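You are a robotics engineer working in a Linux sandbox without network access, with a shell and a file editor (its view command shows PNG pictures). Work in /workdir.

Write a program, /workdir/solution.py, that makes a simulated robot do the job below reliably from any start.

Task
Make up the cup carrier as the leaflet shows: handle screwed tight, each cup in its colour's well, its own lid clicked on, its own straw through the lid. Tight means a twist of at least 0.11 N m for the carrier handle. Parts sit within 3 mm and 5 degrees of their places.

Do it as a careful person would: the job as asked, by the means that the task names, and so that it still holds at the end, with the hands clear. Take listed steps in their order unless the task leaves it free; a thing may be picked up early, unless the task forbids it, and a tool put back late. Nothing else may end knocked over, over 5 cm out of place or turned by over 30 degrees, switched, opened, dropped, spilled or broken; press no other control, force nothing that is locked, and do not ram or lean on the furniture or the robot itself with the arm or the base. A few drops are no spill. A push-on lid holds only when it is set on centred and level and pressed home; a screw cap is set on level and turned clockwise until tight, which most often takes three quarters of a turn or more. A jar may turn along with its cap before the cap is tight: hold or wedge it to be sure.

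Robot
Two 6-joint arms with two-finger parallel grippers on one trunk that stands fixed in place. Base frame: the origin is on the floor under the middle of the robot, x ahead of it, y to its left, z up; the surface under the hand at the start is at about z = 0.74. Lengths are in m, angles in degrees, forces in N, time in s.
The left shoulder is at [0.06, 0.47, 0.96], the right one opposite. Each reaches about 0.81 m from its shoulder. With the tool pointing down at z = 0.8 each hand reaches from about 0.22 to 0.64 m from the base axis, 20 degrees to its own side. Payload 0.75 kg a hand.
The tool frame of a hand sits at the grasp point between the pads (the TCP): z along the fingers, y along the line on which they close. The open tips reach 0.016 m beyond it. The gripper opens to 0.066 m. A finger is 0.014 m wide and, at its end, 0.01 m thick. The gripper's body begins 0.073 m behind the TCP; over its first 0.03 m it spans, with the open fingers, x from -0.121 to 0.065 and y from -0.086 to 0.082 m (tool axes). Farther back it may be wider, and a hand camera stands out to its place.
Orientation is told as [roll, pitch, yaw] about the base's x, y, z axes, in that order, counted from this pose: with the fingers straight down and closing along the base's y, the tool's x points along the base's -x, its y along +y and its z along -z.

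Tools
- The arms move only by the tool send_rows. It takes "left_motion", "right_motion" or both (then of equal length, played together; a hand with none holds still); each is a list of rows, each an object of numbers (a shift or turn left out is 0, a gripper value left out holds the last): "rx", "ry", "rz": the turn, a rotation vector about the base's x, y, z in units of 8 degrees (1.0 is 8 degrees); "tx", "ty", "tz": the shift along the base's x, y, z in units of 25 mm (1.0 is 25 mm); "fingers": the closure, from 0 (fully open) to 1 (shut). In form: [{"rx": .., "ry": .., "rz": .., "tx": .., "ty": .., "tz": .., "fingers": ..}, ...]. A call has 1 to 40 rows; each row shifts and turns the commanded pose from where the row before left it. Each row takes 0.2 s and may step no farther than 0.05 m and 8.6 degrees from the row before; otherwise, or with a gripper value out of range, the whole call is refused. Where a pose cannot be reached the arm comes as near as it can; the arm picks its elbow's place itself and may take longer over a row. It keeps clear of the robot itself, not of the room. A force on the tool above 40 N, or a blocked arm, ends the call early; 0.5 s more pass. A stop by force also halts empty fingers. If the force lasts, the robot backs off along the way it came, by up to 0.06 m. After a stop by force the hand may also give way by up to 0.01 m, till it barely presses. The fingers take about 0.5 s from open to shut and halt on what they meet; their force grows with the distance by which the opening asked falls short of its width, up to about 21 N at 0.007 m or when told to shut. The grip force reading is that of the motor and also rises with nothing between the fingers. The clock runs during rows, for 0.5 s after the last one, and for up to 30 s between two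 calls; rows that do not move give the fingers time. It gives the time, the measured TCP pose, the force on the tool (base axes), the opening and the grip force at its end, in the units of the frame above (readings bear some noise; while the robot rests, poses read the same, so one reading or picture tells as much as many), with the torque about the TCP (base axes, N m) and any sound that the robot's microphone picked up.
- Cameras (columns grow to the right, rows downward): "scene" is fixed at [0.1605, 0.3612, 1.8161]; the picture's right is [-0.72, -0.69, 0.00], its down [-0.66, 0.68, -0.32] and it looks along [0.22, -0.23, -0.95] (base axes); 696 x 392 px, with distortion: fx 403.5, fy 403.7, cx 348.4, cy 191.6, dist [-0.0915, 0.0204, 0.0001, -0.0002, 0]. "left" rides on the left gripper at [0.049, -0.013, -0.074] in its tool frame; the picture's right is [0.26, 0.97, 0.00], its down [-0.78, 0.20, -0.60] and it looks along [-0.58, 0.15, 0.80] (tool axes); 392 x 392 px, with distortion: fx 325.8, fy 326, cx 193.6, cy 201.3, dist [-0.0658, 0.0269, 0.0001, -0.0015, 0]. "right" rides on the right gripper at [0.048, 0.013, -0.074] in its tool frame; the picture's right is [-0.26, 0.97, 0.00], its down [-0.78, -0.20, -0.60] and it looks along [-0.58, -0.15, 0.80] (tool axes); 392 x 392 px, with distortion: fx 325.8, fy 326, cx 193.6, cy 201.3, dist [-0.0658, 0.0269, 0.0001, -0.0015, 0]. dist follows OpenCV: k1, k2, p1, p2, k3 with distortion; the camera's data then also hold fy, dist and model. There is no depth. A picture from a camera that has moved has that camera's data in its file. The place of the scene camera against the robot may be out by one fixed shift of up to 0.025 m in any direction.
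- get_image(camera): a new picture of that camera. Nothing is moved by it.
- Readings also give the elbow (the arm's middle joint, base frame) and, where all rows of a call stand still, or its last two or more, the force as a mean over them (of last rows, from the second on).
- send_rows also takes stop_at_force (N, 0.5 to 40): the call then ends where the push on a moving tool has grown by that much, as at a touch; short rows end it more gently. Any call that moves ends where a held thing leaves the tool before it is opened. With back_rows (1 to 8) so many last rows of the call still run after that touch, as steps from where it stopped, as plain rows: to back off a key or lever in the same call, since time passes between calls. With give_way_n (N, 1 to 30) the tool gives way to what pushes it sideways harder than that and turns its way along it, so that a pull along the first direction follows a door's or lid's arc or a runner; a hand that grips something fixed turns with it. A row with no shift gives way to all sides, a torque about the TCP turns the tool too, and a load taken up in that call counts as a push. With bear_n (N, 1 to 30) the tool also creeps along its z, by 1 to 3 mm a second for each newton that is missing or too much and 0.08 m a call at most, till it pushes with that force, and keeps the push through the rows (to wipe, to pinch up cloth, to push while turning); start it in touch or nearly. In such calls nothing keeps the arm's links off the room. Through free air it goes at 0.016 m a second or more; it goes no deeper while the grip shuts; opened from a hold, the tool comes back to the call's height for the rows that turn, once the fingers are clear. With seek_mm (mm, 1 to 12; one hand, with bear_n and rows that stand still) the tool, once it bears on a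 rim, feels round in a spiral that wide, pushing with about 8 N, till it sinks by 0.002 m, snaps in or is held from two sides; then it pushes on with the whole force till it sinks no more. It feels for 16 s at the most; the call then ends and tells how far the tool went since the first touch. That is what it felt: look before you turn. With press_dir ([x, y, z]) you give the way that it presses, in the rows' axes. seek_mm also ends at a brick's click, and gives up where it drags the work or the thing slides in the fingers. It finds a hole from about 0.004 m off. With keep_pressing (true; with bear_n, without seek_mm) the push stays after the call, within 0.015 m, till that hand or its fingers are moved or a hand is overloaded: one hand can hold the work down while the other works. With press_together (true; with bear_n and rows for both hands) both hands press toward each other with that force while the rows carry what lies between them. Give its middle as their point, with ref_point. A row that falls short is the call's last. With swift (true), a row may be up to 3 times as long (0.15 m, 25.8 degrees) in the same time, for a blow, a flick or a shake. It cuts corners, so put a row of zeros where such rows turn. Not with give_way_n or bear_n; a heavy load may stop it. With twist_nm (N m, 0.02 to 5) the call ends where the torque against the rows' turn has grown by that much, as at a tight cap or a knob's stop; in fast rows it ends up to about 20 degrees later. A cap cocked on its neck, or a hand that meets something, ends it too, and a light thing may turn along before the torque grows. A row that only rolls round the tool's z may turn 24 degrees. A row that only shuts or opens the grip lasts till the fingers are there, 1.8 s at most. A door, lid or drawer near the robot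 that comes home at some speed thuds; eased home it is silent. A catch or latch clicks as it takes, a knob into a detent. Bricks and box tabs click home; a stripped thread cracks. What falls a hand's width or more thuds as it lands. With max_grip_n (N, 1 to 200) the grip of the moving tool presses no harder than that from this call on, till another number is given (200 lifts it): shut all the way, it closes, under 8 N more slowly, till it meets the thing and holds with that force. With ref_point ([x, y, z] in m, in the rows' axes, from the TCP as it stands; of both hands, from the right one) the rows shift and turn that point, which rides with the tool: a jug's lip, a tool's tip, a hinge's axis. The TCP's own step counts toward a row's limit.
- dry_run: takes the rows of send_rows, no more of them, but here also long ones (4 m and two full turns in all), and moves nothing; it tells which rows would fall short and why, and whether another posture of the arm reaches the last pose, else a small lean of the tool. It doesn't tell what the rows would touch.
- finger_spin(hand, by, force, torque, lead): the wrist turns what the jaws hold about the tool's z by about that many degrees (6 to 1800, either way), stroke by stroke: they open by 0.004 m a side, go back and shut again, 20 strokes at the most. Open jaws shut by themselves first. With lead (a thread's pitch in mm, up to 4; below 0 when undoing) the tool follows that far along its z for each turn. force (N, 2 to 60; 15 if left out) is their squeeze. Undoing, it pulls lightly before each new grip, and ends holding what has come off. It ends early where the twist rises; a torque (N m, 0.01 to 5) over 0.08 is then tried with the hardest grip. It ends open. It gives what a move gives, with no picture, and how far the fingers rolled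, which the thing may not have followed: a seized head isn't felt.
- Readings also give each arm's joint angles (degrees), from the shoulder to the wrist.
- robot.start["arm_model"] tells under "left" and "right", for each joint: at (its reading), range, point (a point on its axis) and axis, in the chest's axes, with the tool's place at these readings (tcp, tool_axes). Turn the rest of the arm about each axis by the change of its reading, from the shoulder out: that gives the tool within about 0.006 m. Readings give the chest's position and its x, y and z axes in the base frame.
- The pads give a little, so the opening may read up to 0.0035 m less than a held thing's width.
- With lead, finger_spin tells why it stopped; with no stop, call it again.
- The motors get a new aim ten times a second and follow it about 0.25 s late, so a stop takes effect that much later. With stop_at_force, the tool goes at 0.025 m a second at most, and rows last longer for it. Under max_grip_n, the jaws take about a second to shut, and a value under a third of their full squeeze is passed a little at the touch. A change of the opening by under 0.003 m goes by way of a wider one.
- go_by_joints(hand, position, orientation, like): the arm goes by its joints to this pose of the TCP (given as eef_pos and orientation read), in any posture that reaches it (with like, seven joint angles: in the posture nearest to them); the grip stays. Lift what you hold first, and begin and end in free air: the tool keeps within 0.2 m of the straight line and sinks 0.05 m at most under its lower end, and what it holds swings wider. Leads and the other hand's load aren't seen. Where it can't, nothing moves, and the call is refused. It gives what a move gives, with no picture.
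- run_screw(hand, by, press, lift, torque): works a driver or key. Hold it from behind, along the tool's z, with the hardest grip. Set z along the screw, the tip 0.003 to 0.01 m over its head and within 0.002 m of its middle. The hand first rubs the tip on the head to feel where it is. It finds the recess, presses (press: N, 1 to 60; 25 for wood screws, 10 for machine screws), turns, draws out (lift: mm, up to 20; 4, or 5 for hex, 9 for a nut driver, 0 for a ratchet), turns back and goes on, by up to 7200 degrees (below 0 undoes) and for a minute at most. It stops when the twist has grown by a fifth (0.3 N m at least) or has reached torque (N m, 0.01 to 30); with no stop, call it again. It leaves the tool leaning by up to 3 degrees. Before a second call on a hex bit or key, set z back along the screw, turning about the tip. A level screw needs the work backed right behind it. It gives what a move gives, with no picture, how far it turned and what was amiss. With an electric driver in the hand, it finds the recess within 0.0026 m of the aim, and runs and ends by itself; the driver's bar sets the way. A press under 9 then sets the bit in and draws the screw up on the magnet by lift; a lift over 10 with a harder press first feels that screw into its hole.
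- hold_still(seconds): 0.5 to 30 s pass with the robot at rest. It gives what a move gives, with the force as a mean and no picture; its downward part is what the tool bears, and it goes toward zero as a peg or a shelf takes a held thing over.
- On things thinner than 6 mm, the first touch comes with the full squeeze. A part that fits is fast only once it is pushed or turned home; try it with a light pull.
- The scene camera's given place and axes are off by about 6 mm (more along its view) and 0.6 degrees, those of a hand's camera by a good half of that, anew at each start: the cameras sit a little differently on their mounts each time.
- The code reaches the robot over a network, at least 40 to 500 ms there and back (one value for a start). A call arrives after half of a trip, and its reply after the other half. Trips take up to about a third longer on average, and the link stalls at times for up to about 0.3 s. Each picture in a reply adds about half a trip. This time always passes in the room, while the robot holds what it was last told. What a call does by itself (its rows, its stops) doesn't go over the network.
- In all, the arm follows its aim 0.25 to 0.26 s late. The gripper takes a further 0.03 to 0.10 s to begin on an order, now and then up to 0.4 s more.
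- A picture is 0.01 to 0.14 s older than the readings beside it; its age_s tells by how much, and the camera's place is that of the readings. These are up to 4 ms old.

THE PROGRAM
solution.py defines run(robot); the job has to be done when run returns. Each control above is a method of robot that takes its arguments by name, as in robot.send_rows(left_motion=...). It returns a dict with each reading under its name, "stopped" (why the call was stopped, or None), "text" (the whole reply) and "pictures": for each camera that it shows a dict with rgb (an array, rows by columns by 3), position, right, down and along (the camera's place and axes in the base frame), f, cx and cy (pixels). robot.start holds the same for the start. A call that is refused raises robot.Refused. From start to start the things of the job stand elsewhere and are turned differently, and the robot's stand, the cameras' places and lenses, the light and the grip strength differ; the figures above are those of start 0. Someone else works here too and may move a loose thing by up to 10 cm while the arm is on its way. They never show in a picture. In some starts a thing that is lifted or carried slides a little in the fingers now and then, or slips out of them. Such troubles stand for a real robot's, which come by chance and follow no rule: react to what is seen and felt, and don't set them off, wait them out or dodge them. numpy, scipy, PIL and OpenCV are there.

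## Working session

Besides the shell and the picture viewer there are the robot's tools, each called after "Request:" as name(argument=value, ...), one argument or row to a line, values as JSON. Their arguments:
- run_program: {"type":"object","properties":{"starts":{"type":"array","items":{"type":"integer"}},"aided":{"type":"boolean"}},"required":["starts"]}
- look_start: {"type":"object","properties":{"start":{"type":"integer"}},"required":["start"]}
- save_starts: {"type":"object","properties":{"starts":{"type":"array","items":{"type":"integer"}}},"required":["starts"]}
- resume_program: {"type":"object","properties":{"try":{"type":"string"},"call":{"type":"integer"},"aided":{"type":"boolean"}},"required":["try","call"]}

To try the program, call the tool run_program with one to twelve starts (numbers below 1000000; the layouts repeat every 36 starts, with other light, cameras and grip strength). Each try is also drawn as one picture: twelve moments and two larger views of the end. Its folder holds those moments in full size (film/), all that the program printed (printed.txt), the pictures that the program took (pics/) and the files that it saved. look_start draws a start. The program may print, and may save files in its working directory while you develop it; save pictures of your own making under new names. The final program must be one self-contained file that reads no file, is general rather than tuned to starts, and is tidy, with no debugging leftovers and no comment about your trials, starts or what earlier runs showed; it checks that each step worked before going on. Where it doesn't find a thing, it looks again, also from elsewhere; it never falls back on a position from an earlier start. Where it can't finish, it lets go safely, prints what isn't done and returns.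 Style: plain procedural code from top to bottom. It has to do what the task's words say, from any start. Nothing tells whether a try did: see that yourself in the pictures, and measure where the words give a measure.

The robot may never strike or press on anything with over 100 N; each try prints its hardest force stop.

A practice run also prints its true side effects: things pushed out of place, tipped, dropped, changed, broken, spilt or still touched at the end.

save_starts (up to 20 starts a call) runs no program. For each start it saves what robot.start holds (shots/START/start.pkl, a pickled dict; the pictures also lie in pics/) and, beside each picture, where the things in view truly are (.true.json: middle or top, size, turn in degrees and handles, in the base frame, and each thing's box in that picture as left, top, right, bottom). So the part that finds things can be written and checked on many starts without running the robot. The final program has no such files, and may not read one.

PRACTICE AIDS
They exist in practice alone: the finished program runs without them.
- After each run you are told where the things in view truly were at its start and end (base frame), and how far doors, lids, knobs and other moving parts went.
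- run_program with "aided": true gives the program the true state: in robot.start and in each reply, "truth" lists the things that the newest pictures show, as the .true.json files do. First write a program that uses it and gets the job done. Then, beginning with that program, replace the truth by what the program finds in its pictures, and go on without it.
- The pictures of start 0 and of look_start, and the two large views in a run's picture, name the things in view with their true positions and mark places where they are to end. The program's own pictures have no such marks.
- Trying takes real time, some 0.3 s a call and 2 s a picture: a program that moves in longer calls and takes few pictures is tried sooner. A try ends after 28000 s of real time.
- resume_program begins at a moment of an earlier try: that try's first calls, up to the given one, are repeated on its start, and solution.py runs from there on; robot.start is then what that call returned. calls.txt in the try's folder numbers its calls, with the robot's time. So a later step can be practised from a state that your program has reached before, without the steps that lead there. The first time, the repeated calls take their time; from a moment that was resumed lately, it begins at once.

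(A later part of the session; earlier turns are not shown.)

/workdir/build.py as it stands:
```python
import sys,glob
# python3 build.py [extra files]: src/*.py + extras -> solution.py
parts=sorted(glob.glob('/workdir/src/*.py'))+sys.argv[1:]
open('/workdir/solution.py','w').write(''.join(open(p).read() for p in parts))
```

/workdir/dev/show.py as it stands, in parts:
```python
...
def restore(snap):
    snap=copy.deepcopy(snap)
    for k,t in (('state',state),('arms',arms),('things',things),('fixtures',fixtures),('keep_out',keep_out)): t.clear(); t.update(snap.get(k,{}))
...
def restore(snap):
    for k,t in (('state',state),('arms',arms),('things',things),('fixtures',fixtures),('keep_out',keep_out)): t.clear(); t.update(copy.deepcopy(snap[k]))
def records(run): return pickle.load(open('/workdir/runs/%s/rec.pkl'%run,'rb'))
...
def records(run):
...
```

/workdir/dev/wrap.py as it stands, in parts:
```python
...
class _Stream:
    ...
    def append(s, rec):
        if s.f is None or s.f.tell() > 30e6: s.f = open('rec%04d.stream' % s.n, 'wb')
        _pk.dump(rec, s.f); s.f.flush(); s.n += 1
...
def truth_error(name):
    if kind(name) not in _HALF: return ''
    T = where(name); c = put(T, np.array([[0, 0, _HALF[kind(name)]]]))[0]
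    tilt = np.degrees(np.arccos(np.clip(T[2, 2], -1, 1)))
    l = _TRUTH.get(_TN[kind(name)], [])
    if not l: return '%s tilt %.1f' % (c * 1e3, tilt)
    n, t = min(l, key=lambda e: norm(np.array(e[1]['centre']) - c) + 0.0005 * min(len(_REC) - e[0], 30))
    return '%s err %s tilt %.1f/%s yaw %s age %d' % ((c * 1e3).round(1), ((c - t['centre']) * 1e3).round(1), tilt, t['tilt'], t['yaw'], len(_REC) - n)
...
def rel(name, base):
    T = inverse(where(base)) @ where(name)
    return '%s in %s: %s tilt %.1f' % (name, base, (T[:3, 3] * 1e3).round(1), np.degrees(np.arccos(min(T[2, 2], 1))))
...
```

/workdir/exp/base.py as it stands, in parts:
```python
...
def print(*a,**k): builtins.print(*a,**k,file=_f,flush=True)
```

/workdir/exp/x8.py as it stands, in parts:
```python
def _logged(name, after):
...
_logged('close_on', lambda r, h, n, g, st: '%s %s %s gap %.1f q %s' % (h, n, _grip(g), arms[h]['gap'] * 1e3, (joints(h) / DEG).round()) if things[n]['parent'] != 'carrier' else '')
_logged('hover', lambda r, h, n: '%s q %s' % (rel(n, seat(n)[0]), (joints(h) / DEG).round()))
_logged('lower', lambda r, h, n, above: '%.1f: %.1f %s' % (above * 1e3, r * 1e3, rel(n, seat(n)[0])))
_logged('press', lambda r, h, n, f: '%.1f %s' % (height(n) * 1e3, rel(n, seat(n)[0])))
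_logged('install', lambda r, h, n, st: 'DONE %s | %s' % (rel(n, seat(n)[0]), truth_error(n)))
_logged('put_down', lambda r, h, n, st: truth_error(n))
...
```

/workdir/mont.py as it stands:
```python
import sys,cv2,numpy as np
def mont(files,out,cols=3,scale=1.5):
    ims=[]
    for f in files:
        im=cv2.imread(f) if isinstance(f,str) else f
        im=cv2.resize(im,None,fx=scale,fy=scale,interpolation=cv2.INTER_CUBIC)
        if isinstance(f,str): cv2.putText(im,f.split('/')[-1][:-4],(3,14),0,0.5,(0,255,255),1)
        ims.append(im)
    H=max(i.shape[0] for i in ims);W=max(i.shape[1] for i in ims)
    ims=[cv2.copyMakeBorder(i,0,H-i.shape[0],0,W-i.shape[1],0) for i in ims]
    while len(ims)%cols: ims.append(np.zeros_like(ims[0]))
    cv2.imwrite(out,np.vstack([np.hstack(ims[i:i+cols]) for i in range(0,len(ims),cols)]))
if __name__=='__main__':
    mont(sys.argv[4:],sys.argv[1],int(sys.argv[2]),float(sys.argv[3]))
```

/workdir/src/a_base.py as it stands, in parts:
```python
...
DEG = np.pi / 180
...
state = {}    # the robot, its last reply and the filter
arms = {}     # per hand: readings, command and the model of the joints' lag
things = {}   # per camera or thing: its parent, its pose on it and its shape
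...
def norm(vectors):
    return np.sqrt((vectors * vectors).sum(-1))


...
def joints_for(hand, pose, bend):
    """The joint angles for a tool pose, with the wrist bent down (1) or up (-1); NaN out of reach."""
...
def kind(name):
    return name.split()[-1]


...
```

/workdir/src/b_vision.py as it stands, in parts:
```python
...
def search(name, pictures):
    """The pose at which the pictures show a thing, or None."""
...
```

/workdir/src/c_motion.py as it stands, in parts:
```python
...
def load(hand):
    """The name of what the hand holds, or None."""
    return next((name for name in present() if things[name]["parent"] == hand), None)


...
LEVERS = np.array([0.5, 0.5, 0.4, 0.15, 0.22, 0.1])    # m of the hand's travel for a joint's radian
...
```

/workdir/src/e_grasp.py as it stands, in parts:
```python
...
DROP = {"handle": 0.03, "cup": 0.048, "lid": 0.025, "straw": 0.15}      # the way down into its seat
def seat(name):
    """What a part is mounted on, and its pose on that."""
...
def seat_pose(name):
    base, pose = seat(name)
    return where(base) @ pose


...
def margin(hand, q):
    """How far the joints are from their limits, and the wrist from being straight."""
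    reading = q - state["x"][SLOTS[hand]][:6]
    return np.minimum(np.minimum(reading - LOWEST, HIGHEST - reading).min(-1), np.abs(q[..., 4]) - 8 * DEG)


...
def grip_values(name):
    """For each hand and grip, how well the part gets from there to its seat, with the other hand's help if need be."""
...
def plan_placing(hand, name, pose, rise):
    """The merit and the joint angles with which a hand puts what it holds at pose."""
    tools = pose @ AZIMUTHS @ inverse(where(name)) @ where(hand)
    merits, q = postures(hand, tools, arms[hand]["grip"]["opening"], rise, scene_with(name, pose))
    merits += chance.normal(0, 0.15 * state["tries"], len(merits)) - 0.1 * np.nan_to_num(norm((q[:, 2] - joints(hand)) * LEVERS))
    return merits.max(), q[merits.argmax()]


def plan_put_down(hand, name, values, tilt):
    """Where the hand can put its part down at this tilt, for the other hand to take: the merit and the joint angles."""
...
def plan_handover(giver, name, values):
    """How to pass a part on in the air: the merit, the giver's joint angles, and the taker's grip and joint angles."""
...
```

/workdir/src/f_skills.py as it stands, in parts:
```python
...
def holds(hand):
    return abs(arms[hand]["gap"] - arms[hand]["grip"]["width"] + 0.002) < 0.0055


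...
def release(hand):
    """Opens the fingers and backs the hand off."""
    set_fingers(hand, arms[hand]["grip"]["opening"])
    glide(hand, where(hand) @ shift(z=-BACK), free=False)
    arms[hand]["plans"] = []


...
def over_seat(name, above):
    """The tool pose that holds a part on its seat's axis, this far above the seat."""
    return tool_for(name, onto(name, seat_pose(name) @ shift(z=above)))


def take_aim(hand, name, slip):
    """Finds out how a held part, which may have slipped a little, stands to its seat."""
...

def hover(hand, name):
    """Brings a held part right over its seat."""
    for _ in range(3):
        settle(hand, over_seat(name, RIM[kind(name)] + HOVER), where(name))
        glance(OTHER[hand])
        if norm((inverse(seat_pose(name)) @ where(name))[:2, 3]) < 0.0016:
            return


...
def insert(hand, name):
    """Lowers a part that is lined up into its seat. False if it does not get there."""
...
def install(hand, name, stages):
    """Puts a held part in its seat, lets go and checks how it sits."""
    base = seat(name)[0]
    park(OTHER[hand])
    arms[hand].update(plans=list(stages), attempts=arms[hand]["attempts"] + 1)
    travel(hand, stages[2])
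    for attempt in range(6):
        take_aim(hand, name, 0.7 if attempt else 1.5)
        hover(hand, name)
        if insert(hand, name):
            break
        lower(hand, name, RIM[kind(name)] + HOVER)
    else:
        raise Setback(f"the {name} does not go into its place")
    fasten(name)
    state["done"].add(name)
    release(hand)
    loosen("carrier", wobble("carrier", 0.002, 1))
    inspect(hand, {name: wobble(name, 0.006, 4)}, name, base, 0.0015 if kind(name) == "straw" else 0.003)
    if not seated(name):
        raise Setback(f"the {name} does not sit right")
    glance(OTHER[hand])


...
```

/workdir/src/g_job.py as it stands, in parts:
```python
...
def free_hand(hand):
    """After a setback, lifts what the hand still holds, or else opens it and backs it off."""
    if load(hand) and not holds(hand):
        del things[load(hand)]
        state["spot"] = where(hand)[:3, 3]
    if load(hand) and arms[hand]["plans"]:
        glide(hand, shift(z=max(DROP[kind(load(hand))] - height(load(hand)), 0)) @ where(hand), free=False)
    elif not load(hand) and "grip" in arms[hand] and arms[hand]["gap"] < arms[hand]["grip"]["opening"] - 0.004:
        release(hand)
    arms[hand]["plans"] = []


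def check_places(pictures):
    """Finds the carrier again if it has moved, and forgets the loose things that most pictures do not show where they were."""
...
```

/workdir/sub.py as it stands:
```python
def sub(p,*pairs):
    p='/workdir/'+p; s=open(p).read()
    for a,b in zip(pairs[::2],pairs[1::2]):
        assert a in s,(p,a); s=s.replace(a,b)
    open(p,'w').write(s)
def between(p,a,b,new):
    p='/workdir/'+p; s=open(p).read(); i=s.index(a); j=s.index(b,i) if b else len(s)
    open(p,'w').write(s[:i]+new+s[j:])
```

```bash
cd /workdir; grep -n "SETBACK" runs/033_start125/log.txt | head -5; n=$(grep -n "SETBACK" runs/033_start125/log.txt | head -1 | cut -d: -f1); sed -n "$((n-45)),$((n+8))p" runs/033_start125/log.txt | cut -c1-220
```

```text
920:[497 2132s] == SETBACK in hover something is in the way of the right hand
921:[497 2132s] == SETBACK in free_hand the right arm cannot reach
922:[497 2132s] == SETBACK in free_hand the right arm cannot reach
923:[497 2132s] == SETBACK in free_hand the right arm cannot reach
924:[497 2132s] == SETBACK in free_hand the right arm cannot reach
[473 2013s] == press -2.8 green lid in green cup: [  0.1  -3.6 108.9] tilt 1.6
[474 2016s]   fingers 0.048 right gap 47.8 grip 0.1 F [5.7, 5.3, 0.0] T [-0.15, 0.13, 0.08]
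[475 2020s]   move right 8 err [-0.72 -1.42 -1.3 ] dq [-0.1  -0.13  0.42  0.25 -0.04 -0.43] q [ 41.  30.  77.  24.  40. -41.] F [-0.8, -1.1, -1.4]
[476 2026s]     obs right carrier True 0.88/22 [512.5  77.7 763.3] err [1.5 4.7 0.3] tilt 0.2/0 yaw -68.0 age 0
[476 2027s]     obs right green lid True 0.98/93 [504.   14.3 876.7] err [2.  3.3 0.7] tilt 0.2/0 yaw -179.0 age 0
[477 2030s]     obs left  carrier True 0.98/25 [512.6  77.3 763.2] err [1.6 4.3 0.2] tilt 0.2/0 yaw -68.0 age 0
[477 2030s]     obs left  handle True 0.98/83 [512.2  76.3 855.4] err [1.2 3.3 1.4] tilt 0.6/0 yaw 119.0 age 0
[477 2030s]     obs left  red lid True 0.96/66 [462.  117.6 876.2] err [1.  4.6 0.2] tilt 0.6/0 yaw -145.0 age 0
[477 2030s]     obs left  red straw False 0.00/22 [ 538.7 -175.8  836.9] err [3.7 4.2 1.9] tilt 0.2/0 yaw -90.0 age 0
[477 2030s]     obs left  green cup True 1.00/37 [504.8  15.3 812.9] err [ 2.8  4.3 -0.1] tilt 0.4/0 yaw -24.0 age 0
[477 2030s]     obs left  green lid True 0.89/28 [504.4  15.2 876.5] err [2.4 4.2 0.5] tilt 0.3/0 yaw -179.0 age 0
[477 2030s]     obs left  green straw True 1.00/74 [ 628.8 -110.   836.9] err [3.8 5.  1.9] tilt 0.2/0 yaw -90.0 age 0
[477 2030s]     obs left  blue cup True 0.77/18 [570.7 101.1 812.9] err [ 1.7  5.1 -0.1] tilt 0.4/0 yaw -81.0 age 0
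[477 2030s]     obs left  blue lid True 0.94/78 [570.9 102.  876.3] err [1.9 6.  0.3] tilt 0.4/0 yaw 151.0 age 0
[477 2031s]     obs left  blue straw True 1.00/52 [ 538.2 -105.5  836.8] err [3.2 4.5 1.8] tilt 0.1/0 yaw -90.0 age 0
[477 2031s] == install DONE green lid in green cup: [  0.2  -0.3 111.6] tilt 0.0 | [504.4  15.8 876.5] err [2.4 4.8 0.5] tilt 0.3/0 yaw -179.0 age 0
[477 2037s] == plan_step 0 green straw
[478 2050s]   move left 34 err [ 0.54  1.48 -0.23] dq [ 0.52 -0.19  0.24 -0.18 -0.52  0.13] q [  6. -35. 115.  -0.  84.   0.] F [1.5, 1.0, 0.6]
[479 2052s]   fingers 0.034 right gap 33.8 grip 0.0 F [3.9, 3.3, 0.1] T [-0.16, 0.1, 0.08]
[480 2059s]   move right 31 err [ 0.7  -0.13 -2.85] dq [-0.03  0.32 -0.04  0.03 -0.14 -0.03] q [ 26.  30.  77.  30.  34. 137.] F [5.3, 2.8, -0.8]
[481 2060s]     obs right carrier True 0.94/47 [512.5  78.8 763.4] err [1.5 5.8 0.4] tilt 0.2/0 yaw -68.0 age 0
[481 2061s]     obs right red straw True 1.00/55 [ 538.6 -175.8  836.9] err [3.6 4.2 1.9] tilt 0.2/0 yaw -90.0 age 0
[481 2061s]     obs right green straw True 1.00/66 [ 628.7 -109.7  836.4] err [3.7 5.3 1.4] tilt 0.2/0 yaw -90.0 age 0
[482 2064s]   move right 5 err [ 0.53  1.03 -0.42] dq [ 0.06  0.2  -0.23  0.07 -0.05  0.01] q [ 27.  37.  71.  29.  33. 139.] F [4.4, 2.2, 0.6]
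[483 2066s]     obs right carrier True 0.92/35 [512.5  78.7 763.4] err [1.5 5.7 0.4] tilt 0.2/0 yaw -68.0 age 0
[483 2066s]     obs right red straw True 1.00/43 [ 538.6 -175.8  836.9] err [3.6 4.2 1.9] tilt 0.2/0 yaw -90.0 age 0
[483 2066s]     obs right green straw True 0.99/62 [ 628.4 -110.1  837. ] err [3.4 4.9 2. ] tilt 0.2/0 yaw -90.0 age 0
[484 2069s]   move right 4 err [ 0.43  1.39 -2.17] dq [ 0.16  0.37 -0.31 -0.38 -0.14  0.38] q [ 28.  43.  65.  28.  33. 141.] F [9.0, 3.4, -0.4]
[485 2070s]   move right 1 err [ 0.3   0.2  -0.62] dq [-0.05  0.1   0.01  0.47 -0.12 -0.28] q [ 28.  42.  65.  29.  33. 140.] F [6.8, 2.8, -0.4]
[486 2072s]   fingers 0 right gap 6.6 grip 20.0 F [5.3, 2.3, -0.2] T [0.05, 0.19, 0.06]
[486 2072s] == close_on right green straw h160 t-45 gap 6.6 q [ 28.  42.  65.  28.  33. 140.]
[487 2076s]   move right 6 err [ 0.45 -0.02 -0.45] dq [-0.02  0.12 -0.14 -0.01  0.04 -0.05] q [ 28.  39.  60.  23.  40. 146.] F [2.8, 1.1, -0.4]
[488 2081s]   move right 12 err [-1.08  0.55  1.05] dq [ 0.14 -0.05 -0.15 -0.22  0.18  0.28] q [ 42.  36.  45.  22.  58. 149.] F [-6.7, -6.6, -4.3]
[489 2083s]     obs right carrier True 0.88/16 [513.   78.7 763.5] err [2.  5.7 0.5] tilt 0.2/0 yaw -68.0 age 0
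[491 2098s]   move left 17 err [-2.33 -0.82 -2.71] dq [-0.17  0.12  0.31 -0.3  -0.   -0.02] q [-36.  24.  89. -55.  44. -12.] F [-0.9, 0.0, -2.4]
[492 2101s]     obs left  carrier True 0.99/42 [512.4  79.3 763.5] err [1.4 6.3 0.5] tilt 0.2/0 yaw -68.0 age 0
[492 2101s]     obs left  green lid True 1.00/67 [504.8  16.3 876.7] err [2.8 5.3 0.7] tilt 0.3/0 yaw -179.0 age 0
[492 2102s]     obs left  green straw True 1.00/126 [505.3  22.9 997.1] err [1.3 5.9 3.1] tilt 7.7/8 yaw -73.0 age 0
[493 2119s]   move left 26 err [-0.09  0.09 -2.2 ] dq [ 0.01  0.2  -0.08  0.2   0.03 -0.19] q [ -13.   50.   66.  -94.   75. -111.] F [-2.7, -0.3, -0.5]
[494 2122s]     obs left  carrier True 0.82/34 [512.6  79.5 763.4] err [1.6 6.5 0.4] tilt 0.2/0 yaw -68.0 age 0
[494 2122s]     obs left  green lid True 1.00/29 [504.5  16.7 876.7] err [2.5 5.7 0.7] tilt 0.4/0 yaw -179.0 age 0
[494 2122s]     obs left  green straw True 1.00/68 [505.9  22.8 995.5] err [1.9 5.8 1.5] tilt 7.7/8 yaw -73.0 age 0
[495 2127s]   move right 3 err [-0.29  0.53  3.37] dq [ 0.17 -0.22 -0.13 -0.4  -0.16  0.28] q [ 43.  48.  22.  15.  76. 156.] F [-2.0, -0.4, -0.7]
[496 2130s]   move right 1 err [-0.59  0.53 -2.03] dq [ 0.1  -0.36  1.05 -0.07 -0.58  0.2 ] q [ 43.  48.  23.  15.  75. 156.] F [9.3, 8.3, 2.5]
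[497 2132s]   move right 1 err [ -0.55   0.93 -11.04] dq [ 0.07 -0.15  2.15  0.14 -0.98 -0.2 ] q [ 43.  48.  24.  16.  75. 155.] F [5.0, 5.7, -1.3]
[497 2132s] == SETBACK in hover something is in the way of the right hand
[497 2132s] == SETBACK in free_hand the right arm cannot reach
[497 2132s] == SETBACK in free_hand the right arm cannot reach
[497 2132s] == SETBACK in free_hand the right arm cannot reach
[497 2132s] == SETBACK in free_hand the right arm cannot reach
[497 2132s] == SETBACK in free_hand the right arm cannot reach
[497 2132s] == SETBACK in free_hand the right arm cannot reach
[497 2132s] == SETBACK in free_hand the right arm cannot reach
[498 2142s]   move left 27 err [0.29 1.19 1.11] dq [ 0.1  -0.09 -0.11  0.22 -0.1   0.03] q [  5. -35. 115.   0.  85.   0.] F [1.1, 0.0, 1.4]
```

```bash
cd /workdir; cat > dev/t61.py <<'EOF'
import re,glob,numpy as np
LEV=np.array([0.5,0.5,0.4,0.15,0.22,0.1])
out=[]
for f in sorted(glob.glob('/workdir/runs/03[123]_start*/log.txt')):
    lines=open(f).read().split('\n')
    last={}
    for l in lines:
        m=re.search(r'move (left|right) (\d+) .* q \[([^\]]*)\]',l)
        if m:
            last.setdefault(m[1],[]).append((int(m[2]),np.array(m[3].split(),float)));continue
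        m=re.search(r'== hover (.*) in .* q \[([^\]]*)\]',l)
        if m:
            q=np.array(m[2].split(),float)
            for h in last:
                if np.abs(last[h][-1][1]-q).max()<2:
                    k=len(last[h])-1
                    while k>0 and last[h][k][0]<6: k-=1
                    d=np.linalg.norm((last[h][k][1]-q)*LEV)*np.pi/180
                    out.append((d,f.split('/')[-2],m[1],q,last[h][k]))
out.sort(key=lambda e:-e[0])
print(len(out),np.percentile([o[0] for o in out],[50,90,95,99]))
for o in out[:14]: print('%.3f'%o[0],*o[1:])
print('elbows',np.percentile([o[3][2] for o in out],[0,1,5,10,50]))
EOF
python3 dev/t61.py
```

```text
364 [0.01487008 0.03317659 0.04239833 0.06516162]
0.176 031_start96 handle [ 58.  38.  73. -89.  20. -76.] (31, array([  58.,   44.,   59.,  -49.,   29., -122.]))
0.078 031_start94 green straw [31. 31. 69. 68. 58. 92.] (11, array([ 32.,  32.,  60.,  55.,  62., 105.]))
0.075 032_start109 green straw [ 39.  26.  59.  16.  66. -30.] (12, array([ 40.,  29.,  50.,  14.,  74., -28.]))
0.069 032_start117 green straw [ 36.  22.  66.  24.  67. 131.] (46, array([ 37.,  25.,  58.,  20.,  74., 135.]))
0.063 031_start99 green lid [ 71.  42.  70. -52.  29.  67.] (36, array([ 71.,  43.,  63., -42.,  34.,  55.]))
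0.063 032_start118 blue lid [ 49.  38.  71.  13.  29. -17.] (26, array([ 49.,  41.,  64.,   9.,  36., -13.]))
0.061 031_start2032 blue straw [  69.   37.   55.  -61.   64. -101.] (48, array([  68.,   40.,   48.,  -55.,   67., -108.]))
0.056 031_start107 blue lid [ 47.  40.  58.   9.  68. 145.] (36, array([ 46.,  37.,  64.,  13.,  62., 143.]))
0.055 031_start2032 handle [ 56.  33.  67. -27.  57.  54.] (20, array([ 56.,  35.,  61., -22.,  64.,  51.]))
0.050 031_start107 green straw [46. 27. 57.  0. 63. -1.] (13, array([47., 29., 51., -1., 68.,  0.]))
0.049 031_start2032 green lid [ 39.  35.  75.  23.  42. 138.] (19, array([ 39.,  36.,  69.,  21.,  48., 141.]))
0.049 031_start2032 red straw [ 47.  27.  53.   9.  87. 146.] (42, array([ 48.,  29.,  47.,   8.,  91., 147.]))
0.049 033_start127 blue straw [ 33.  29.  69.  60.  49. 105.] (13, array([ 34.,  30.,  63.,  54.,  51., 112.]))
0.048 032_start112 handle [60. 43. 52. -7. 43.  9.] (18, array([60., 40., 57., -8., 38., 10.]))
elbows [32.   46.63 51.15 55.   69.  ]
```

```bash
cd /workdir; python3 - <<'EOF'
import sys; sys.path.insert(0,'/workdir')
from sub import *
sub('src/f_skills.py',
'''def hover(hand, name):
''',
'''def as_planned(hand, name, stages):
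    """Whether the way down into its seat is still much as planned for a part that may have swivelled in the fingers."""
    q = joints_for(hand, np.array([over_seat(name, above) for above in (0, DROP[kind(name)])]), np.sign(stages[0, 4]))
    return (margin(hand, q) > 0).all() and norm((q - stages[[0, 2]]) * LEVERS).max() < 0.1


def hover(hand, name):
''',
'''    """Puts a held part in its seat, lets go and checks how it sits."""
''',
'''    """Puts a held part in its seat, lets go and checks how it sits. Keeps hold of it if that has to be planned anew."""
''',
'''        take_aim(hand, name, 0.7 if attempt else 1.5)
        hover(hand, name)
''',
'''        take_aim(hand, name, 0.7 if attempt else 1.5)
        if not as_planned(hand, name, stages):
            arms[hand]["plans"] = []
            return
        hover(hand, name)
''')
sub('src/g_job.py',
'''    if load(hand) and not holds(hand):
        del things[load(hand)]
''',
'''    installing, arms[hand]["plans"] = arms[hand]["plans"], []
    if load(hand) and not holds(hand):
        del things[load(hand)]
''',
'''    if load(hand) and arms[hand]["plans"]:
''',
'''    if load(hand) and installing:
''',
'''        release(hand)
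    arms[hand]["plans"] = []


def check_places''',
'''        release(hand)


def check_places''')
sub('dev/wrap.py',
'''_logged('hover',''',
'''_logged('as_planned', lambda r, h, n, st: '' if r else 'REPLAN ' + n)
_logged('hover',''',
'''lambda r, h, n, st: 'DONE %s | %s' % (rel(n, seat(n)[0]), truth_error(n)))''',
'''lambda r, h, n, st: '%s %s | %s' % ('DONE' if n in state['done'] else 'KEPT', rel(n, seat(n)[0]), truth_error(n)))''')
EOF
python3 build.py; cat > dev/t62.py <<'EOF'
from show import *
rec=records('033_start125')
restore(rec[493]['snap']); 
for i in (491,493,494):
    e=rec[i-1]
    print(i,e['name'])
restore(rec[-1]['snap'])
print(arms['right']['plans'] and np.round(np.array(arms['right']['plans'])/DEG))
st=np.array(arms['right']['plans'])
print(as_planned('right','green straw',st))
state['tries']=0
m,st2=plan_placing('right','green straw',seat_pose('green straw'),DROP['straw'])
print(m,np.round(st2/DEG)); print(as_planned('right','green straw',st2))
EOF
cd dev; python3 t62.py
```

```text
491 send_rows
493 send_rows
494 get_image
[[ 42.  40.  68.  34.  35. 132.]
 [ 42.  36.  60.  27.  45. 141.]
 [ 42.  36.  45.  22.  58. 149.]
 [ 41.  33.  75.  35.  35. 130.]
 [ 39.  28.  80.  35.  37. 129.]]
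False
-inf [[37. nan nan nan nan nan]
 [37. nan nan nan nan nan]
 [37. nan nan nan nan nan]
 [35. nan nan nan nan nan]
 [33. nan nan nan nan nan]]
FalseTraceback (most recent call last):
  File "<stdin>", line 48, in <module>
  File "/workdir/sub.py", line 4, in sub
    assert a in s,(p,a); s=s.replace(a,b)
           ^^^^^^
AssertionError: ('/workdir/dev/wrap.py', "_logged('hover',")
```

```bash
cd /workdir; python3 - <<'EOF'
import sys; sys.path.insert(0,'/workdir')
from sub import *
sub('exp/x8.py',
'''_logged('hover',''',
'''_logged('as_planned', lambda r, h, n, st: '' if r else 'REPLAN ' + n)
_logged('hover',''',
'''lambda r, h, n, st: 'DONE %s | %s' % (rel(n, seat(n)[0]), truth_error(n)))''',
'''lambda r, h, n, st: '%s %s | %s' % ('DONE' if n in state['done'] else 'KEPT', rel(n, seat(n)[0]), truth_error(n)))''')
EOF
cat > dev/t62.py <<'EOF'
from show import *
rec=records('033_start125')
restore(rec[493]['snap']); arms['right']['plans']=[]
state['tries']=1
name='green straw'; hand='right'
t=time.time()
vals=grip_values(name); print({h:np.round(v,1) for h,v in vals.items()})
values=vals['left']
m,st=plan_put_down(hand,name,values,np.pi/2); print('put',m,None if st is None else np.round(st[0]/DEG), time.time()-t)
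m,*p=plan_handover(hand,name,values); print('hand',m,time.time()-t, p[1])
EOF
cd dev; python3 t62.py
```

```text
{'left': array([ 0.1,  1. ,  1.2,  0.8, -5.9, -5.8, -5.9, -6. , -6.1,  0.4,  1. ,  0.8,  0.4, -0.2, -0.1, -4.6, -4.4, -4.2, -4.4, -4.6, -4.8, -4.8, -4.6, -1.9, -1.5, -4.8, -5. ]), 'right': array([ 0.6,  1. ,  1. ,  1.1, -6. , -5.9, -6. , -6.1, -6.2,  1. ,  0.9,  0.8,  0.4,  0.1, -0.1, -4.5, -4.3, -4.1, -4.3, -4.5, -4.7, -4.7, -4.5, -1.8, -1.5, -4.7, -4.9])}
put -10.71870131744036 [  15.   47.   97.  108.   30. -135.] 1.0720875263214111
hand 1.9145338532849947 4.43315577507019 {'tool': array([[-0.342,  0.   ,  0.94 , -0.011],
       [ 0.   ,  1.   ,  0.   ,  0.   ],
       [-0.94 ,  0.   , -0.342,  0.132],
       [ 0.   ,  0.   ,  0.   ,  1.   ]]), 'width': 0.008, 'opening': 0.034, 'handicap': 1.7666666666666666}
```

```bash
cd /workdir; df -h /workdir | tail -1; du -sh runs; rm -f runs/03[12]_start*/rec*.stream; python3 build.py dev/wrap.py exp/x8.py; python3 -c "import ast;ast.parse(open('solution.py').read())"
```

```text
/dev/vda        252G  5.7G   76G   8% /
4.2G	runs
```

Request:
run_program(
  starts=[125,132,133,134,135,136,137,138,139,140,141,142],
  aided=true,
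)

```text
start 125: the program ran to its end; ended at 1759 s after 639 calls; force stops 0; side effects: none; picture: runs/034_start125/film.png
truly, at the start (base frame, m): cup carrier middle [0.504, 0.067, 0.763], turned -98.0 degrees; juice cup middle [0.456, 0.43, 0.807], turned -41.0 degrees; cup straw middle [0.535, -0.18, 0.835], turned -90.0 degrees; juice cup middle [0.554, 0.284, 0.807], turned -87.0 degrees; cup straw middle [0.625, -0.115, 0.835], turned -90.0 degrees; juice cup middle [0.619, 0.524, 0.763], turned -176.0 degrees; cup straw middle [0.535, -0.11, 0.835], turned -90.0 degrees; carrier handle middle [0.728, -0.247, 0.84], turned 74.0 degrees; cup lid middle [0.371, 0.259, 0.759], turned 112.0 degrees; cup lid middle [0.561, -0.321, 0.756], turned 79.0 degrees; cup lid middle [0.427, -0.204, 0.759], turned 40.0 degrees
truly, at the end (base frame, m): cup carrier middle [0.515, 0.078, 0.763], turned -164.0 degrees; juice cup middle [0.557, 0.124, 0.813], turned 33.0 degrees; cup straw middle [0.557, 0.123, 0.845], turned 131.0 degrees; juice cup middle [0.453, 0.093, 0.813], turned -149.0 degrees; cup straw middle [0.453, 0.093, 0.846], turned 126.0 degrees; juice cup middle [0.533, 0.018, 0.813], turned -173.0 degrees; cup straw middle [0.533, 0.019, 0.845], turned -63.0 degrees; carrier handle middle [0.515, 0.078, 0.854], turned 23.0 degrees; cup lid middle [0.557, 0.124, 0.876], turned 161.0 degrees; cup lid middle [0.453, 0.093, 0.876], turned 23.0 degrees; cup lid middle [0.533, 0.018, 0.876], turned -158.0 degrees; cup board middle [0.525, 0.345, 0.744], turned -90.0 degrees
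The carrier is made up.

start 132: the program ran to its end; ended at 1320 s after 550 calls; force stops 0; side effects: none; picture: runs/034_start132/film.png
truly, at the start (base frame, m): cup carrier middle [0.493, 0.087, 0.763], turned -86.0 degrees; juice cup middle [0.536, 0.264, 0.807], turned -121.0 degrees; cup straw middle [0.485, -0.18, 0.835], turned -90.0 degrees; juice cup middle [0.479, 0.371, 0.807], turned -116.0 degrees; cup straw middle [0.575, -0.115, 0.835], turned -90.0 degrees; juice cup middle [0.593, 0.41, 0.807], turned -77.0 degrees; cup straw middle [0.485, -0.11, 0.835], turned -90.0 degrees; carrier handle middle [0.506, -0.363, 0.84], turned 1.0 degrees; cup lid middle [0.308, 0.308, 0.759], turned 103.0 degrees; cup lid middle [0.365, -0.116, 0.759], turned 77.0 degrees; cup lid middle [0.328, -0.311, 0.756], turned -174.0 degrees; cup board middle [0.471, 0.345, 0.744], turned -89.0 degrees; lid board middle [0.475, -0.185, 0.764], turned -90.0 degrees; carrier leaflet middle [0.754, 0.07, 0.873], turned -88.0 degrees
truly, at the end (base frame, m): cup carrier middle [0.499, 0.092, 0.763], turned -66.0 degrees; juice cup middle [0.45, 0.129, 0.813], turned -65.0 degrees; cup straw middle [0.45, 0.13, 0.845], turned 157.0 degrees; juice cup middle [0.492, 0.03, 0.813], turned 41.0 degrees; cup straw middle [0.493, 0.03, 0.846], turned -61.0 degrees; juice cup middle [0.556, 0.117, 0.813], turned 129.0 degrees; cup straw middle [0.557, 0.117, 0.846], turned -121.0 degrees; carrier handle middle [0.499, 0.092, 0.854], turned 120.0 degrees; cup lid middle [0.45, 0.129, 0.876], turned -168.0 degrees; cup lid middle [0.492, 0.03, 0.876], turned -92.0 degrees; cup lid middle [0.556, 0.117, 0.876], turned -133.0 degrees; cup board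 middle [0.471, 0.345, 0.744], turned -89.0 degrees
The carrier is made up.

start 133: the program ran to its end; ended at 1295 s after 492 calls; force stops 0; side effects: none; picture: runs/034_start133/film.png
truly, at the start (base frame, m): cup carrier middle [0.452, 0.189, 0.763], turned -85.0 degrees; juice cup middle [0.519, 0.592, 0.799], turned 154.0 degrees; cup straw middle [0.435, -0.08, 0.835], turned -90.0 degrees; juice cup middle [0.413, 0.382, 0.807], turned -66.0 degrees; cup straw middle [0.525, -0.015, 0.835], turned -90.0 degrees; juice cup middle [0.55, 0.443, 0.807], turned -81.0 degrees; cup straw middle [0.435, -0.01, 0.835], turned -90.0 degrees; carrier handle middle [0.368, 0.001, 0.848], turned 4.0 degrees; cup lid middle [0.329, 0.434, 0.759], turned 15.0 degrees; cup lid middle [0.281, -0.013, 0.759], turned -33.0 degrees; cup lid middle [0.284, -0.165, 0.759], turned -57.0 degrees; lid board middle [0.425, -0.085, 0.764], turned -90.0 degrees; cup board middle [0.412, 0.448, 0.744], turned -92.0 degrees; carrier leaflet middle [0.711, 0.215, 0.873], turned -93.0 degrees
truly, at the end (base frame, m): cup carrier middle [0.446, 0.188, 0.763], turned -101.0 degrees; juice cup middle [0.426, 0.247, 0.813], turned 117.0 degrees; cup straw middle [0.427, 0.247, 0.846], turned -114.0 degrees; juice cup middle [0.405, 0.14, 0.813], turned -168.0 degrees; cup straw middle [0.405, 0.14, 0.845], turned -49.0 degrees; juice cup middle [0.506, 0.176, 0.813], turned -8.0 degrees; cup straw middle [0.507, 0.177, 0.846], turned -177.0 degrees; carrier handle middle [0.446, 0.188, 0.854], turned 13.0 degrees; cup lid middle [0.426, 0.247, 0.876], turned 142.0 degrees; cup lid middle [0.405, 0.14, 0.876], turned 116.0 degrees; cup lid middle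 [0.506, 0.176, 0.876], turned -81.0 degrees; cup board middle [0.412, 0.448, 0.744], turned -92.0 degrees
The carrier is made up.

start 134: the program ran to its end; ended at 1184 s after 450 calls; force stops 0; side effects: none; picture: runs/034_start134/film.png
truly, at the start (base frame, m): cup carrier middle [0.365, 0.119, 0.763], turned -78.0 degrees; juice cup middle [0.479, 0.347, 0.807], turned -167.0 degrees; cup straw middle [0.435, -0.13, 0.835], turned -90.0 degrees; juice cup middle [0.496, 0.539, 0.807], turned 141.0 degrees; cup straw middle [0.525, -0.065, 0.835], turned -90.0 degrees; juice cup middle [0.387, 0.51, 0.807], turned 161.0 degrees; cup straw middle [0.435, -0.06, 0.835], turned -90.0 degrees; carrier handle middle [0.423, -0.169, 0.848], turned -59.0 degrees; cup lid middle [0.307, 0.309, 0.759], turned 132.0 degrees; cup lid middle [0.3, -0.101, 0.759], turned -122.0 degrees; cup lid middle [0.362, -0.271, 0.756], turned -40.0 degrees; lid board middle [0.425, -0.135, 0.764], turned -90.0 degrees; cup board middle [0.412, 0.412, 0.744], turned -83.0 degrees
truly, at the end (base frame, m): cup carrier middle [0.36, 0.119, 0.763], turned -162.0 degrees; juice cup middle [0.402, 0.166, 0.813], turned -114.0 degrees; cup straw middle [0.403, 0.165, 0.846], turned -157.0 degrees; juice cup middle [0.299, 0.132, 0.813], turned -163.0 degrees; cup straw middle [0.298, 0.131, 0.846], turned -119.0 degrees; juice cup middle [0.38, 0.059, 0.813], turned 121.0 degrees; cup straw middle [0.38, 0.059, 0.845], turned -43.0 degrees; carrier handle middle [0.36, 0.119, 0.854], turned 146.0 degrees; cup lid middle [0.402, 0.166, 0.876], turned 145.0 degrees; cup lid middle [0.299, 0.132, 0.876], turned 131.0 degrees; cup lid middle [0.38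, 0.059, 0.876], turned 130.0 degrees; cup board middle [0.412, 0.412, 0.744], turned -83.0 degrees
The carrier is made up.

start 135: the program ran to its end; ended at 1345 s after 519 calls; force stops 0; side effects: none; picture: runs/034_start135/film.png
truly, at the start (base frame, m): cup carrier middle [0.414, 0.12, 0.763], turned -88.0 degrees; juice cup middle [0.464, 0.473, 0.807], turned -115.0 degrees; cup straw middle [0.492, -0.118, 0.835], turned -91.0 degrees; juice cup middle [0.451, 0.325, 0.807], turned 102.0 degrees; cup straw middle [0.583, -0.055, 0.835], turned -91.0 degrees; juice cup middle [0.616, 0.414, 0.807], turned 65.0 degrees; cup straw middle [0.493, -0.048, 0.835], turned -91.0 degrees; carrier handle middle [0.578, -0.224, 0.848], turned -140.0 degrees; cup lid middle [0.319, 0.468, 0.759], turned 160.0 degrees; cup lid middle [0.502, -0.205, 0.759], turned -92.0 degrees; cup lid middle [0.343, -0.173, 0.759], turned 179.0 degrees; cup board middle [0.475, 0.395, 0.744], turned -90.0 degrees; lid board middle [0.482, -0.123, 0.764], turned -91.0 degrees
truly, at the end (base frame, m): cup carrier middle [0.419, 0.126, 0.763], turned 59.0 degrees; juice cup middle [0.419, 0.064, 0.813], turned 19.0 degrees; cup straw middle [0.418, 0.063, 0.846], turned -164.0 degrees; juice cup middle [0.473, 0.157, 0.813], turned -156.0 degrees; cup straw middle [0.472, 0.157, 0.846], turned 179.0 degrees; juice cup middle [0.366, 0.159, 0.813], turned 166.0 degrees; cup straw middle [0.367, 0.159, 0.845], turned -132.0 degrees; carrier handle middle [0.419, 0.126, 0.854], turned 67.0 degrees; cup lid middle [0.419, 0.064, 0.876], turned 68.0 degrees; cup lid middle [0.473, 0.157, 0.876], turned 51.0 degrees; cup lid middle [0.366, 0.159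, 0.876], turned -49.0 degrees; cup board middle [0.475, 0.395, 0.744], turned -90.0 degrees
Setback: the right arm was stopped: stopped in row 7 (right hand): the held thing left the tool; the commanded pose is now the measured one
The carrier is made up.

start 136: the program ran to its end; ended at 1545 s after 610 calls; force stops 0; side effects: none; picture: runs/034_start136/film.png
truly, at the start (base frame, m): cup carrier middle [0.469, 0.054, 0.763], turned -90.0 degrees; juice cup middle [0.615, 0.462, 0.807], turned -80.0 degrees; cup straw middle [0.485, -0.18, 0.835], turned -90.0 degrees; juice cup middle [0.47, 0.49, 0.807], turned -108.0 degrees; cup straw middle [0.575, -0.115, 0.835], turned -90.0 degrees; juice cup middle [0.479, 0.35, 0.807], turned 3.0 degrees; cup straw middle [0.485, -0.11, 0.835], turned -90.0 degrees; carrier handle middle [0.552, -0.215, 0.848], turned -169.0 degrees; cup lid middle [0.331, 0.339, 0.759], turned 47.0 degrees; cup lid middle [0.65, -0.255, 0.756], turned 173.0 degrees; cup lid middle [0.451, -0.251, 0.759], turned -98.0 degrees
truly, at the end (base frame, m): cup carrier middle [0.482, 0.06, 0.763], turned 166.0 degrees; juice cup middle [0.542, 0.078, 0.813], turned 111.0 degrees; cup straw middle [0.542, 0.079, 0.846], turned 64.0 degrees; juice cup middle [0.437, 0.104, 0.813], turned -97.0 degrees; cup straw middle [0.437, 0.103, 0.846], turned 115.0 degrees; juice cup middle [0.467, 0.0, 0.813], turned -111.0 degrees; cup straw middle [0.468, 0.0, 0.846], turned -52.0 degrees; carrier handle middle [0.482, 0.06, 0.854], turned 24.0 degrees; cup lid middle [0.542, 0.078, 0.876], turned 64.0 degrees; cup lid middle [0.437, 0.104, 0.876], turned 7.0 degrees; cup lid middle [0.467, 0.0, 0.876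], turned -66.0 degrees; cup board middle [0.477, 0.373, 0.744], turned -87.0 degrees
The carrier is made up.

start 137: the program ran to its end; ended at 1604 s after 515 calls; force stops 0; side effects: none; picture: runs/034_start137/film.png
truly, at the start (base frame, m): cup carrier middle [0.497, 0.191, 0.763], turned -87.0 degrees; juice cup middle [0.457, 0.385, 0.807], turned 50.0 degrees; cup straw middle [0.485, -0.08, 0.835], turned -90.0 degrees; juice cup middle [0.544, 0.641, 0.779], turned -25.0 degrees; cup straw middle [0.575, -0.015, 0.835], turned -90.0 degrees; juice cup middle [0.487, 0.504, 0.807], turned -177.0 degrees; cup straw middle [0.485, -0.01, 0.835], turned -90.0 degrees; carrier handle middle [0.71, -0.073, 0.84], turned 76.0 degrees; cup lid middle [0.338, 0.386, 0.759], turned -151.0 degrees; cup lid middle [0.398, -0.005, 0.759], turned -73.0 degrees; cup lid middle [0.351, -0.151, 0.759], turned -149.0 degrees; lid board middle [0.475, -0.085, 0.764], turned -90.0 degrees; cup board middle [0.478, 0.46, 0.744], turned -86.0 degrees; carrier leaflet middle [0.76, 0.18, 0.873], turned -90.0 degrees
truly, at the end (base frame, m): cup carrier middle [0.501, 0.196, 0.763], turned 54.0 degrees; juice cup middle [0.495, 0.134, 0.813], turned -37.0 degrees; cup straw middle [0.496, 0.134, 0.846], turned -35.0 degrees; juice cup middle [0.558, 0.222, 0.813], turned 77.0 degrees; cup straw middle [0.558, 0.221, 0.846], turned -150.0 degrees; juice cup middle [0.451, 0.234, 0.813], turned -50.0 degrees; cup straw middle [0.452, 0.233, 0.846], turned -110.0 degrees; carrier handle middle [0.501, 0.196, 0.854], turned 29.0 degrees; cup lid middle [0.495, 0.134, 0.876], turned 59.0 degrees; cup lid middle [0.558, 0.222, 0.876], turned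 123.0 degrees; cup lid middle [0.451, 0.234, 0.876], turned -106.0 degrees; cup board middle [0.478, 0.46, 0.744], turned -86.0 degrees
Setback: the handle is not where it was
The carrier is made up.

start 138: the program ran to its end; ended at 1459 s after 547 calls; force stops 0; side effects: none; picture: runs/034_start138/film.png
truly, at the start (base frame, m): cup carrier middle [0.452, 0.073, 0.763], turned -77.0 degrees; juice cup middle [0.409, 0.384, 0.807], turned -38.0 degrees; cup straw middle [0.485, -0.18, 0.835], turned -90.0 degrees; juice cup middle [0.444, 0.31, 0.807], turned 94.0 degrees; cup straw middle [0.575, -0.115, 0.835], turned -90.0 degrees; juice cup middle [0.539, 0.448, 0.807], turned 90.0 degrees; cup straw middle [0.485, -0.11, 0.835], turned -90.0 degrees; carrier handle middle [0.409, -0.146, 0.848], turned -99.0 degrees; cup lid middle [0.445, 0.479, 0.756], turned -177.0 degrees; cup lid middle [0.312, -0.1, 0.759], turned -75.0 degrees; cup lid middle [0.42, -0.347, 0.751], turned -34.0 degrees; lid board middle [0.475, -0.185, 0.764], turned -90.0 degrees; cup board middle [0.463, 0.345, 0.744], turned -83.0 degrees
truly, at the end (base frame, m): cup carrier middle [0.458, 0.075, 0.763], turned -47.0 degrees; juice cup middle [0.397, 0.094, 0.813], turned 159.0 degrees; cup straw middle [0.397, 0.093, 0.845], turned 178.0 degrees; juice cup middle [0.472, 0.015, 0.813], turned -90.0 degrees; cup straw middle [0.474, 0.014, 0.846], turned -73.0 degrees; juice cup middle [0.503, 0.117, 0.813], turned -1.0 degrees; cup straw middle [0.503, 0.116, 0.845], turned -128.0 degrees; carrier handle middle [0.458, 0.075, 0.854], turned -10.0 degrees; cup lid middle [0.397, 0.094, 0.876], turned -57.0 degrees; cup lid middle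 [0.472, 0.015, 0.876], turned 169.0 degrees; cup lid middle [0.503, 0.117, 0.876], turned 140.0 degrees; cup board middle [0.463, 0.345, 0.744], turned -83.0 degrees
The carrier is made up.

start 139: the program ran to its end; ended at 1395 s after 544 calls; force stops 0; side effects: none; picture: runs/034_start139/film.png
truly, at the start (base frame, m): cup carrier middle [0.431, 0.021, 0.763], turned -101.0 degrees; juice cup middle [0.376, 0.299, 0.807], turned -115.0 degrees; cup straw middle [0.435, -0.23, 0.835], turned -90.0 degrees; juice cup middle [0.433, 0.209, 0.807], turned -87.0 degrees; cup straw middle [0.525, -0.165, 0.835], turned -90.0 degrees; juice cup middle [0.459, 0.388, 0.807], turned -54.0 degrees; cup straw middle [0.435, -0.16, 0.835], turned -90.0 degrees; carrier handle middle [0.494, -0.347, 0.848], turned 79.0 degrees; cup lid middle [0.288, 0.305, 0.759], turned -10.0 degrees; cup lid middle [0.304, -0.383, 0.755], turned -11.0 degrees; cup lid middle [0.571, -0.312, 0.759], turned -94.0 degrees; lid board middle [0.425, -0.235, 0.764], turned -90.0 degrees; cup board middle [0.428, 0.298, 0.744], turned -90.0 degrees
truly, at the end (base frame, m): cup carrier middle [0.434, 0.03, 0.763], turned -113.0 degrees; juice cup middle [0.427, 0.091, 0.813], turned 43.0 degrees; cup straw middle [0.427, 0.091, 0.845], turned 68.0 degrees; juice cup middle [0.384, -0.008, 0.813], turned 141.0 degrees; cup straw middle [0.384, -0.008, 0.845], turned 140.0 degrees; juice cup middle [0.491, 0.007, 0.813], turned -58.0 degrees; cup straw middle [0.491, 0.006, 0.845], turned -114.0 degrees; carrier handle middle [0.434, 0.03, 0.854], turned 46.0 degrees; cup lid middle [0.427, 0.091, 0.876], turned 83.0 degrees; cup lid middle [0.384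, -0.008, 0.876], turned 34.0 degrees; cup lid middle [0.491, 0.007, 0.876], turned 85.0 degrees; scrap tray middle [0.485, 0.61, 0.755], turned -90.0 degrees; cup board middle [0.428, 0.298, 0.744], turned -90.0 degrees; lid board middle [0.425, -0.235, 0.764], turned -90.0 degrees
The carrier is made up.

start 140: the program ran to its end; ended at 1606 s after 680 calls; force stops 0; side effects: none; picture: runs/034_start140/film.png
truly, at the start (base frame, m): cup carrier middle [0.483, -0.014, 0.763], turned -95.0 degrees; juice cup middle [0.61, 0.231, 0.807], turned -112.0 degrees; cup straw middle [0.485, -0.28, 0.835], turned -90.0 degrees; juice cup middle [0.712, 0.428, 0.763], turned -70.0 degrees; cup straw middle [0.575, -0.215, 0.835], turned -90.0 degrees; juice cup middle [0.568, 0.328, 0.807], turned -52.0 degrees; cup straw middle [0.485, -0.21, 0.835], turned -90.0 degrees; carrier handle middle [0.755, -0.245, 0.84], turned -21.0 degrees; cup lid middle [0.479, 0.356, 0.759], turned -113.0 degrees; cup lid middle [0.335, -0.246, 0.759], turned 86.0 degrees; cup lid middle [0.317, -0.343, 0.759], turned 139.0 degrees; fresh cartridge middle [0.54, 0.768, 0.825], turned -90.0 degrees; filter hood middle [0.54, 0.805, 0.839], turned -90.0 degrees; fresh cartridge middle [0.54, 0.842, 0.825], turned -90.0 degrees; scrap tray middle [0.535, 0.56, 0.755], turned -90.0 degrees; water filter middle [0.535, 0.784, 0.828], turned -90.0 degrees
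truly, at the end (base frame, m): cup carrier middle [0.482, -0.012, 0.763], turned -178.0 degrees; juice cup middle [0.535, 0.021, 0.813], turned 148.0 degrees; cup straw middle [0.534, 0.021, 0.846], turned 68.0 degrees; juice cup middle [0.426, 0.018, 0.813], turned 111.0 degrees; cup straw middle [0.426, 0.019, 0.845], turned 153.0 degrees; juice cup middle [0.484, -0.075, 0.813], turned -23.0 degrees; cup straw middle [0.483, -0.075, 0.845], turned -22.0 degrees; carrier handle middle [0.482, -0.012, 0.854], turned -151.0 degrees; cup lid middle [0.535, 0.021, 0.876], turned -172.0 degrees; cup lid middle [0.426, 0.018, 0.876], turned 180.0 degrees; cup lid middle [0.484, -0.075, 0.876], turned 23.0 degrees; lid board middle [0.475, -0.285, 0.764], turned -90.0 degrees; scrap tray middle [0.535, 0.56, 0.755], turned -90.0 degrees
Setback: the carrier has moved
The carrier is made up.

start 141: the program ran to its end; ended at 1348 s after 507 calls; force stops 0; side effects: none; picture: runs/034_start141/film.png
truly, at the start (base frame, m): cup carrier middle [0.452, 0.134, 0.763], turned -95.0 degrees; juice cup middle [0.734, 0.397, 0.799], turned 59.0 degrees; cup straw middle [0.492, -0.12, 0.835], turned -88.0 degrees; juice cup middle [0.503, 0.467, 0.807], turned 30.0 degrees; cup straw middle [0.579, -0.051, 0.835], turned -88.0 degrees; juice cup middle [0.481, 0.39, 0.807], turned -89.0 degrees; cup straw middle [0.489, -0.05, 0.835], turned -88.0 degrees; carrier handle middle [0.531, -0.068, 0.848], turned -112.0 degrees; cup lid middle [0.344, 0.394, 0.759], turned -85.0 degrees; cup lid middle [0.428, -0.092, 0.759], turned -47.0 degrees; cup lid middle [0.359, -0.259, 0.757], turned 96.0 degrees; cup board middle [0.477, 0.427, 0.744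], turned -95.0 degrees; carrier leaflet middle [0.767, 0.123, 0.873], turned -90.0 degrees
truly, at the end (base frame, m): cup carrier middle [0.456, 0.137, 0.763], turned -75.0 degrees; juice cup middle [0.413, 0.181, 0.813], turned 27.0 degrees; cup straw middle [0.413, 0.18, 0.845], turned 144.0 degrees; juice cup middle [0.441, 0.076, 0.813], turned -67.0 degrees; cup straw middle [0.442, 0.077, 0.845], turned -126.0 degrees; juice cup middle [0.517, 0.154, 0.813], turned -6.0 degrees; cup straw middle [0.517, 0.153, 0.845], turned -144.0 degrees; carrier handle middle [0.456, 0.137, 0.854], turned -7.0 degrees; cup lid middle [0.413, 0.181, 0.876], turned 11.0 degrees; cup lid middle [0.441, 0.076, 0.876], turned 55.0 degrees; cup lid middle [0.517, 0.154, 0.876], turned 52.0 degrees; cup board middle [0.477, 0.427, 0.744], turned -95.0 degrees
The carrier is made up.

start 142: the program ran to its end; ended at 1740 s after 636 calls; force stops 0; side effects: none; picture: runs/034_start142/film.png
truly, at the start (base frame, m): cup carrier middle [0.49, -0.01, 0.763], turned 73.0 degrees; juice cup middle [0.45, 0.225, 0.807], turned -11.0 degrees; cup straw middle [0.48, -0.268, 0.835], turned -92.0 degrees; juice cup middle [0.399, 0.426, 0.763], turned 7.0 degrees; cup straw middle [0.572, -0.206, 0.835], turned -92.0 degrees; juice cup middle [0.564, 0.249, 0.807], turned 93.0 degrees; cup straw middle [0.482, -0.198, 0.835], turned -92.0 degrees; carrier handle middle [0.569, -0.391, 0.848], turned -145.0 degrees; cup lid middle [0.331, 0.198, 0.759], turned -107.0 degrees; cup lid middle [0.489, -0.398, 0.758], turned 9.0 degrees; cup lid middle [0.312, -0.304, 0.759], turned 48.0 degrees; cup board middle [0.475, 0.245, 0.744], turned -90.0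 degrees; lid board middle [0.47, -0.272, 0.764], turned -92.0 degrees; carrier leaflet middle [0.76, 0.01, 0.873], turned -90.0 degrees
truly, at the end (base frame, m): cup carrier middle [0.492, -0.008, 0.763], turned 40.0 degrees; juice cup middle [0.47, -0.067, 0.813], turned -7.0 degrees; cup straw middle [0.469, -0.066, 0.846], turned -136.0 degrees; juice cup middle [0.554, 0.003, 0.813], turned -170.0 degrees; cup straw middle [0.554, 0.003, 0.845], turned -158.0 degrees; juice cup middle [0.451, 0.04, 0.813], turned 48.0 degrees; cup straw middle [0.452, 0.04, 0.846], turned -118.0 degrees; carrier handle middle [0.492, -0.008, 0.854], turned -148.0 degrees; cup lid middle [0.47, -0.067, 0.876], turned 124.0 degrees; cup lid middle [0.554, 0.003, 0.876], turned -69.0 degrees; cup lid middle [0.451, 0.04, 0.876], turned 142.0 degrees; scrap tray middle [0.535, 0.561, 0.755], turned -90.0 degrees; lid board middle [0.47, -0.272, 0.764], turned -92.0 degrees
Setback: the blue straw is not where it was
The carrier is made up.
```

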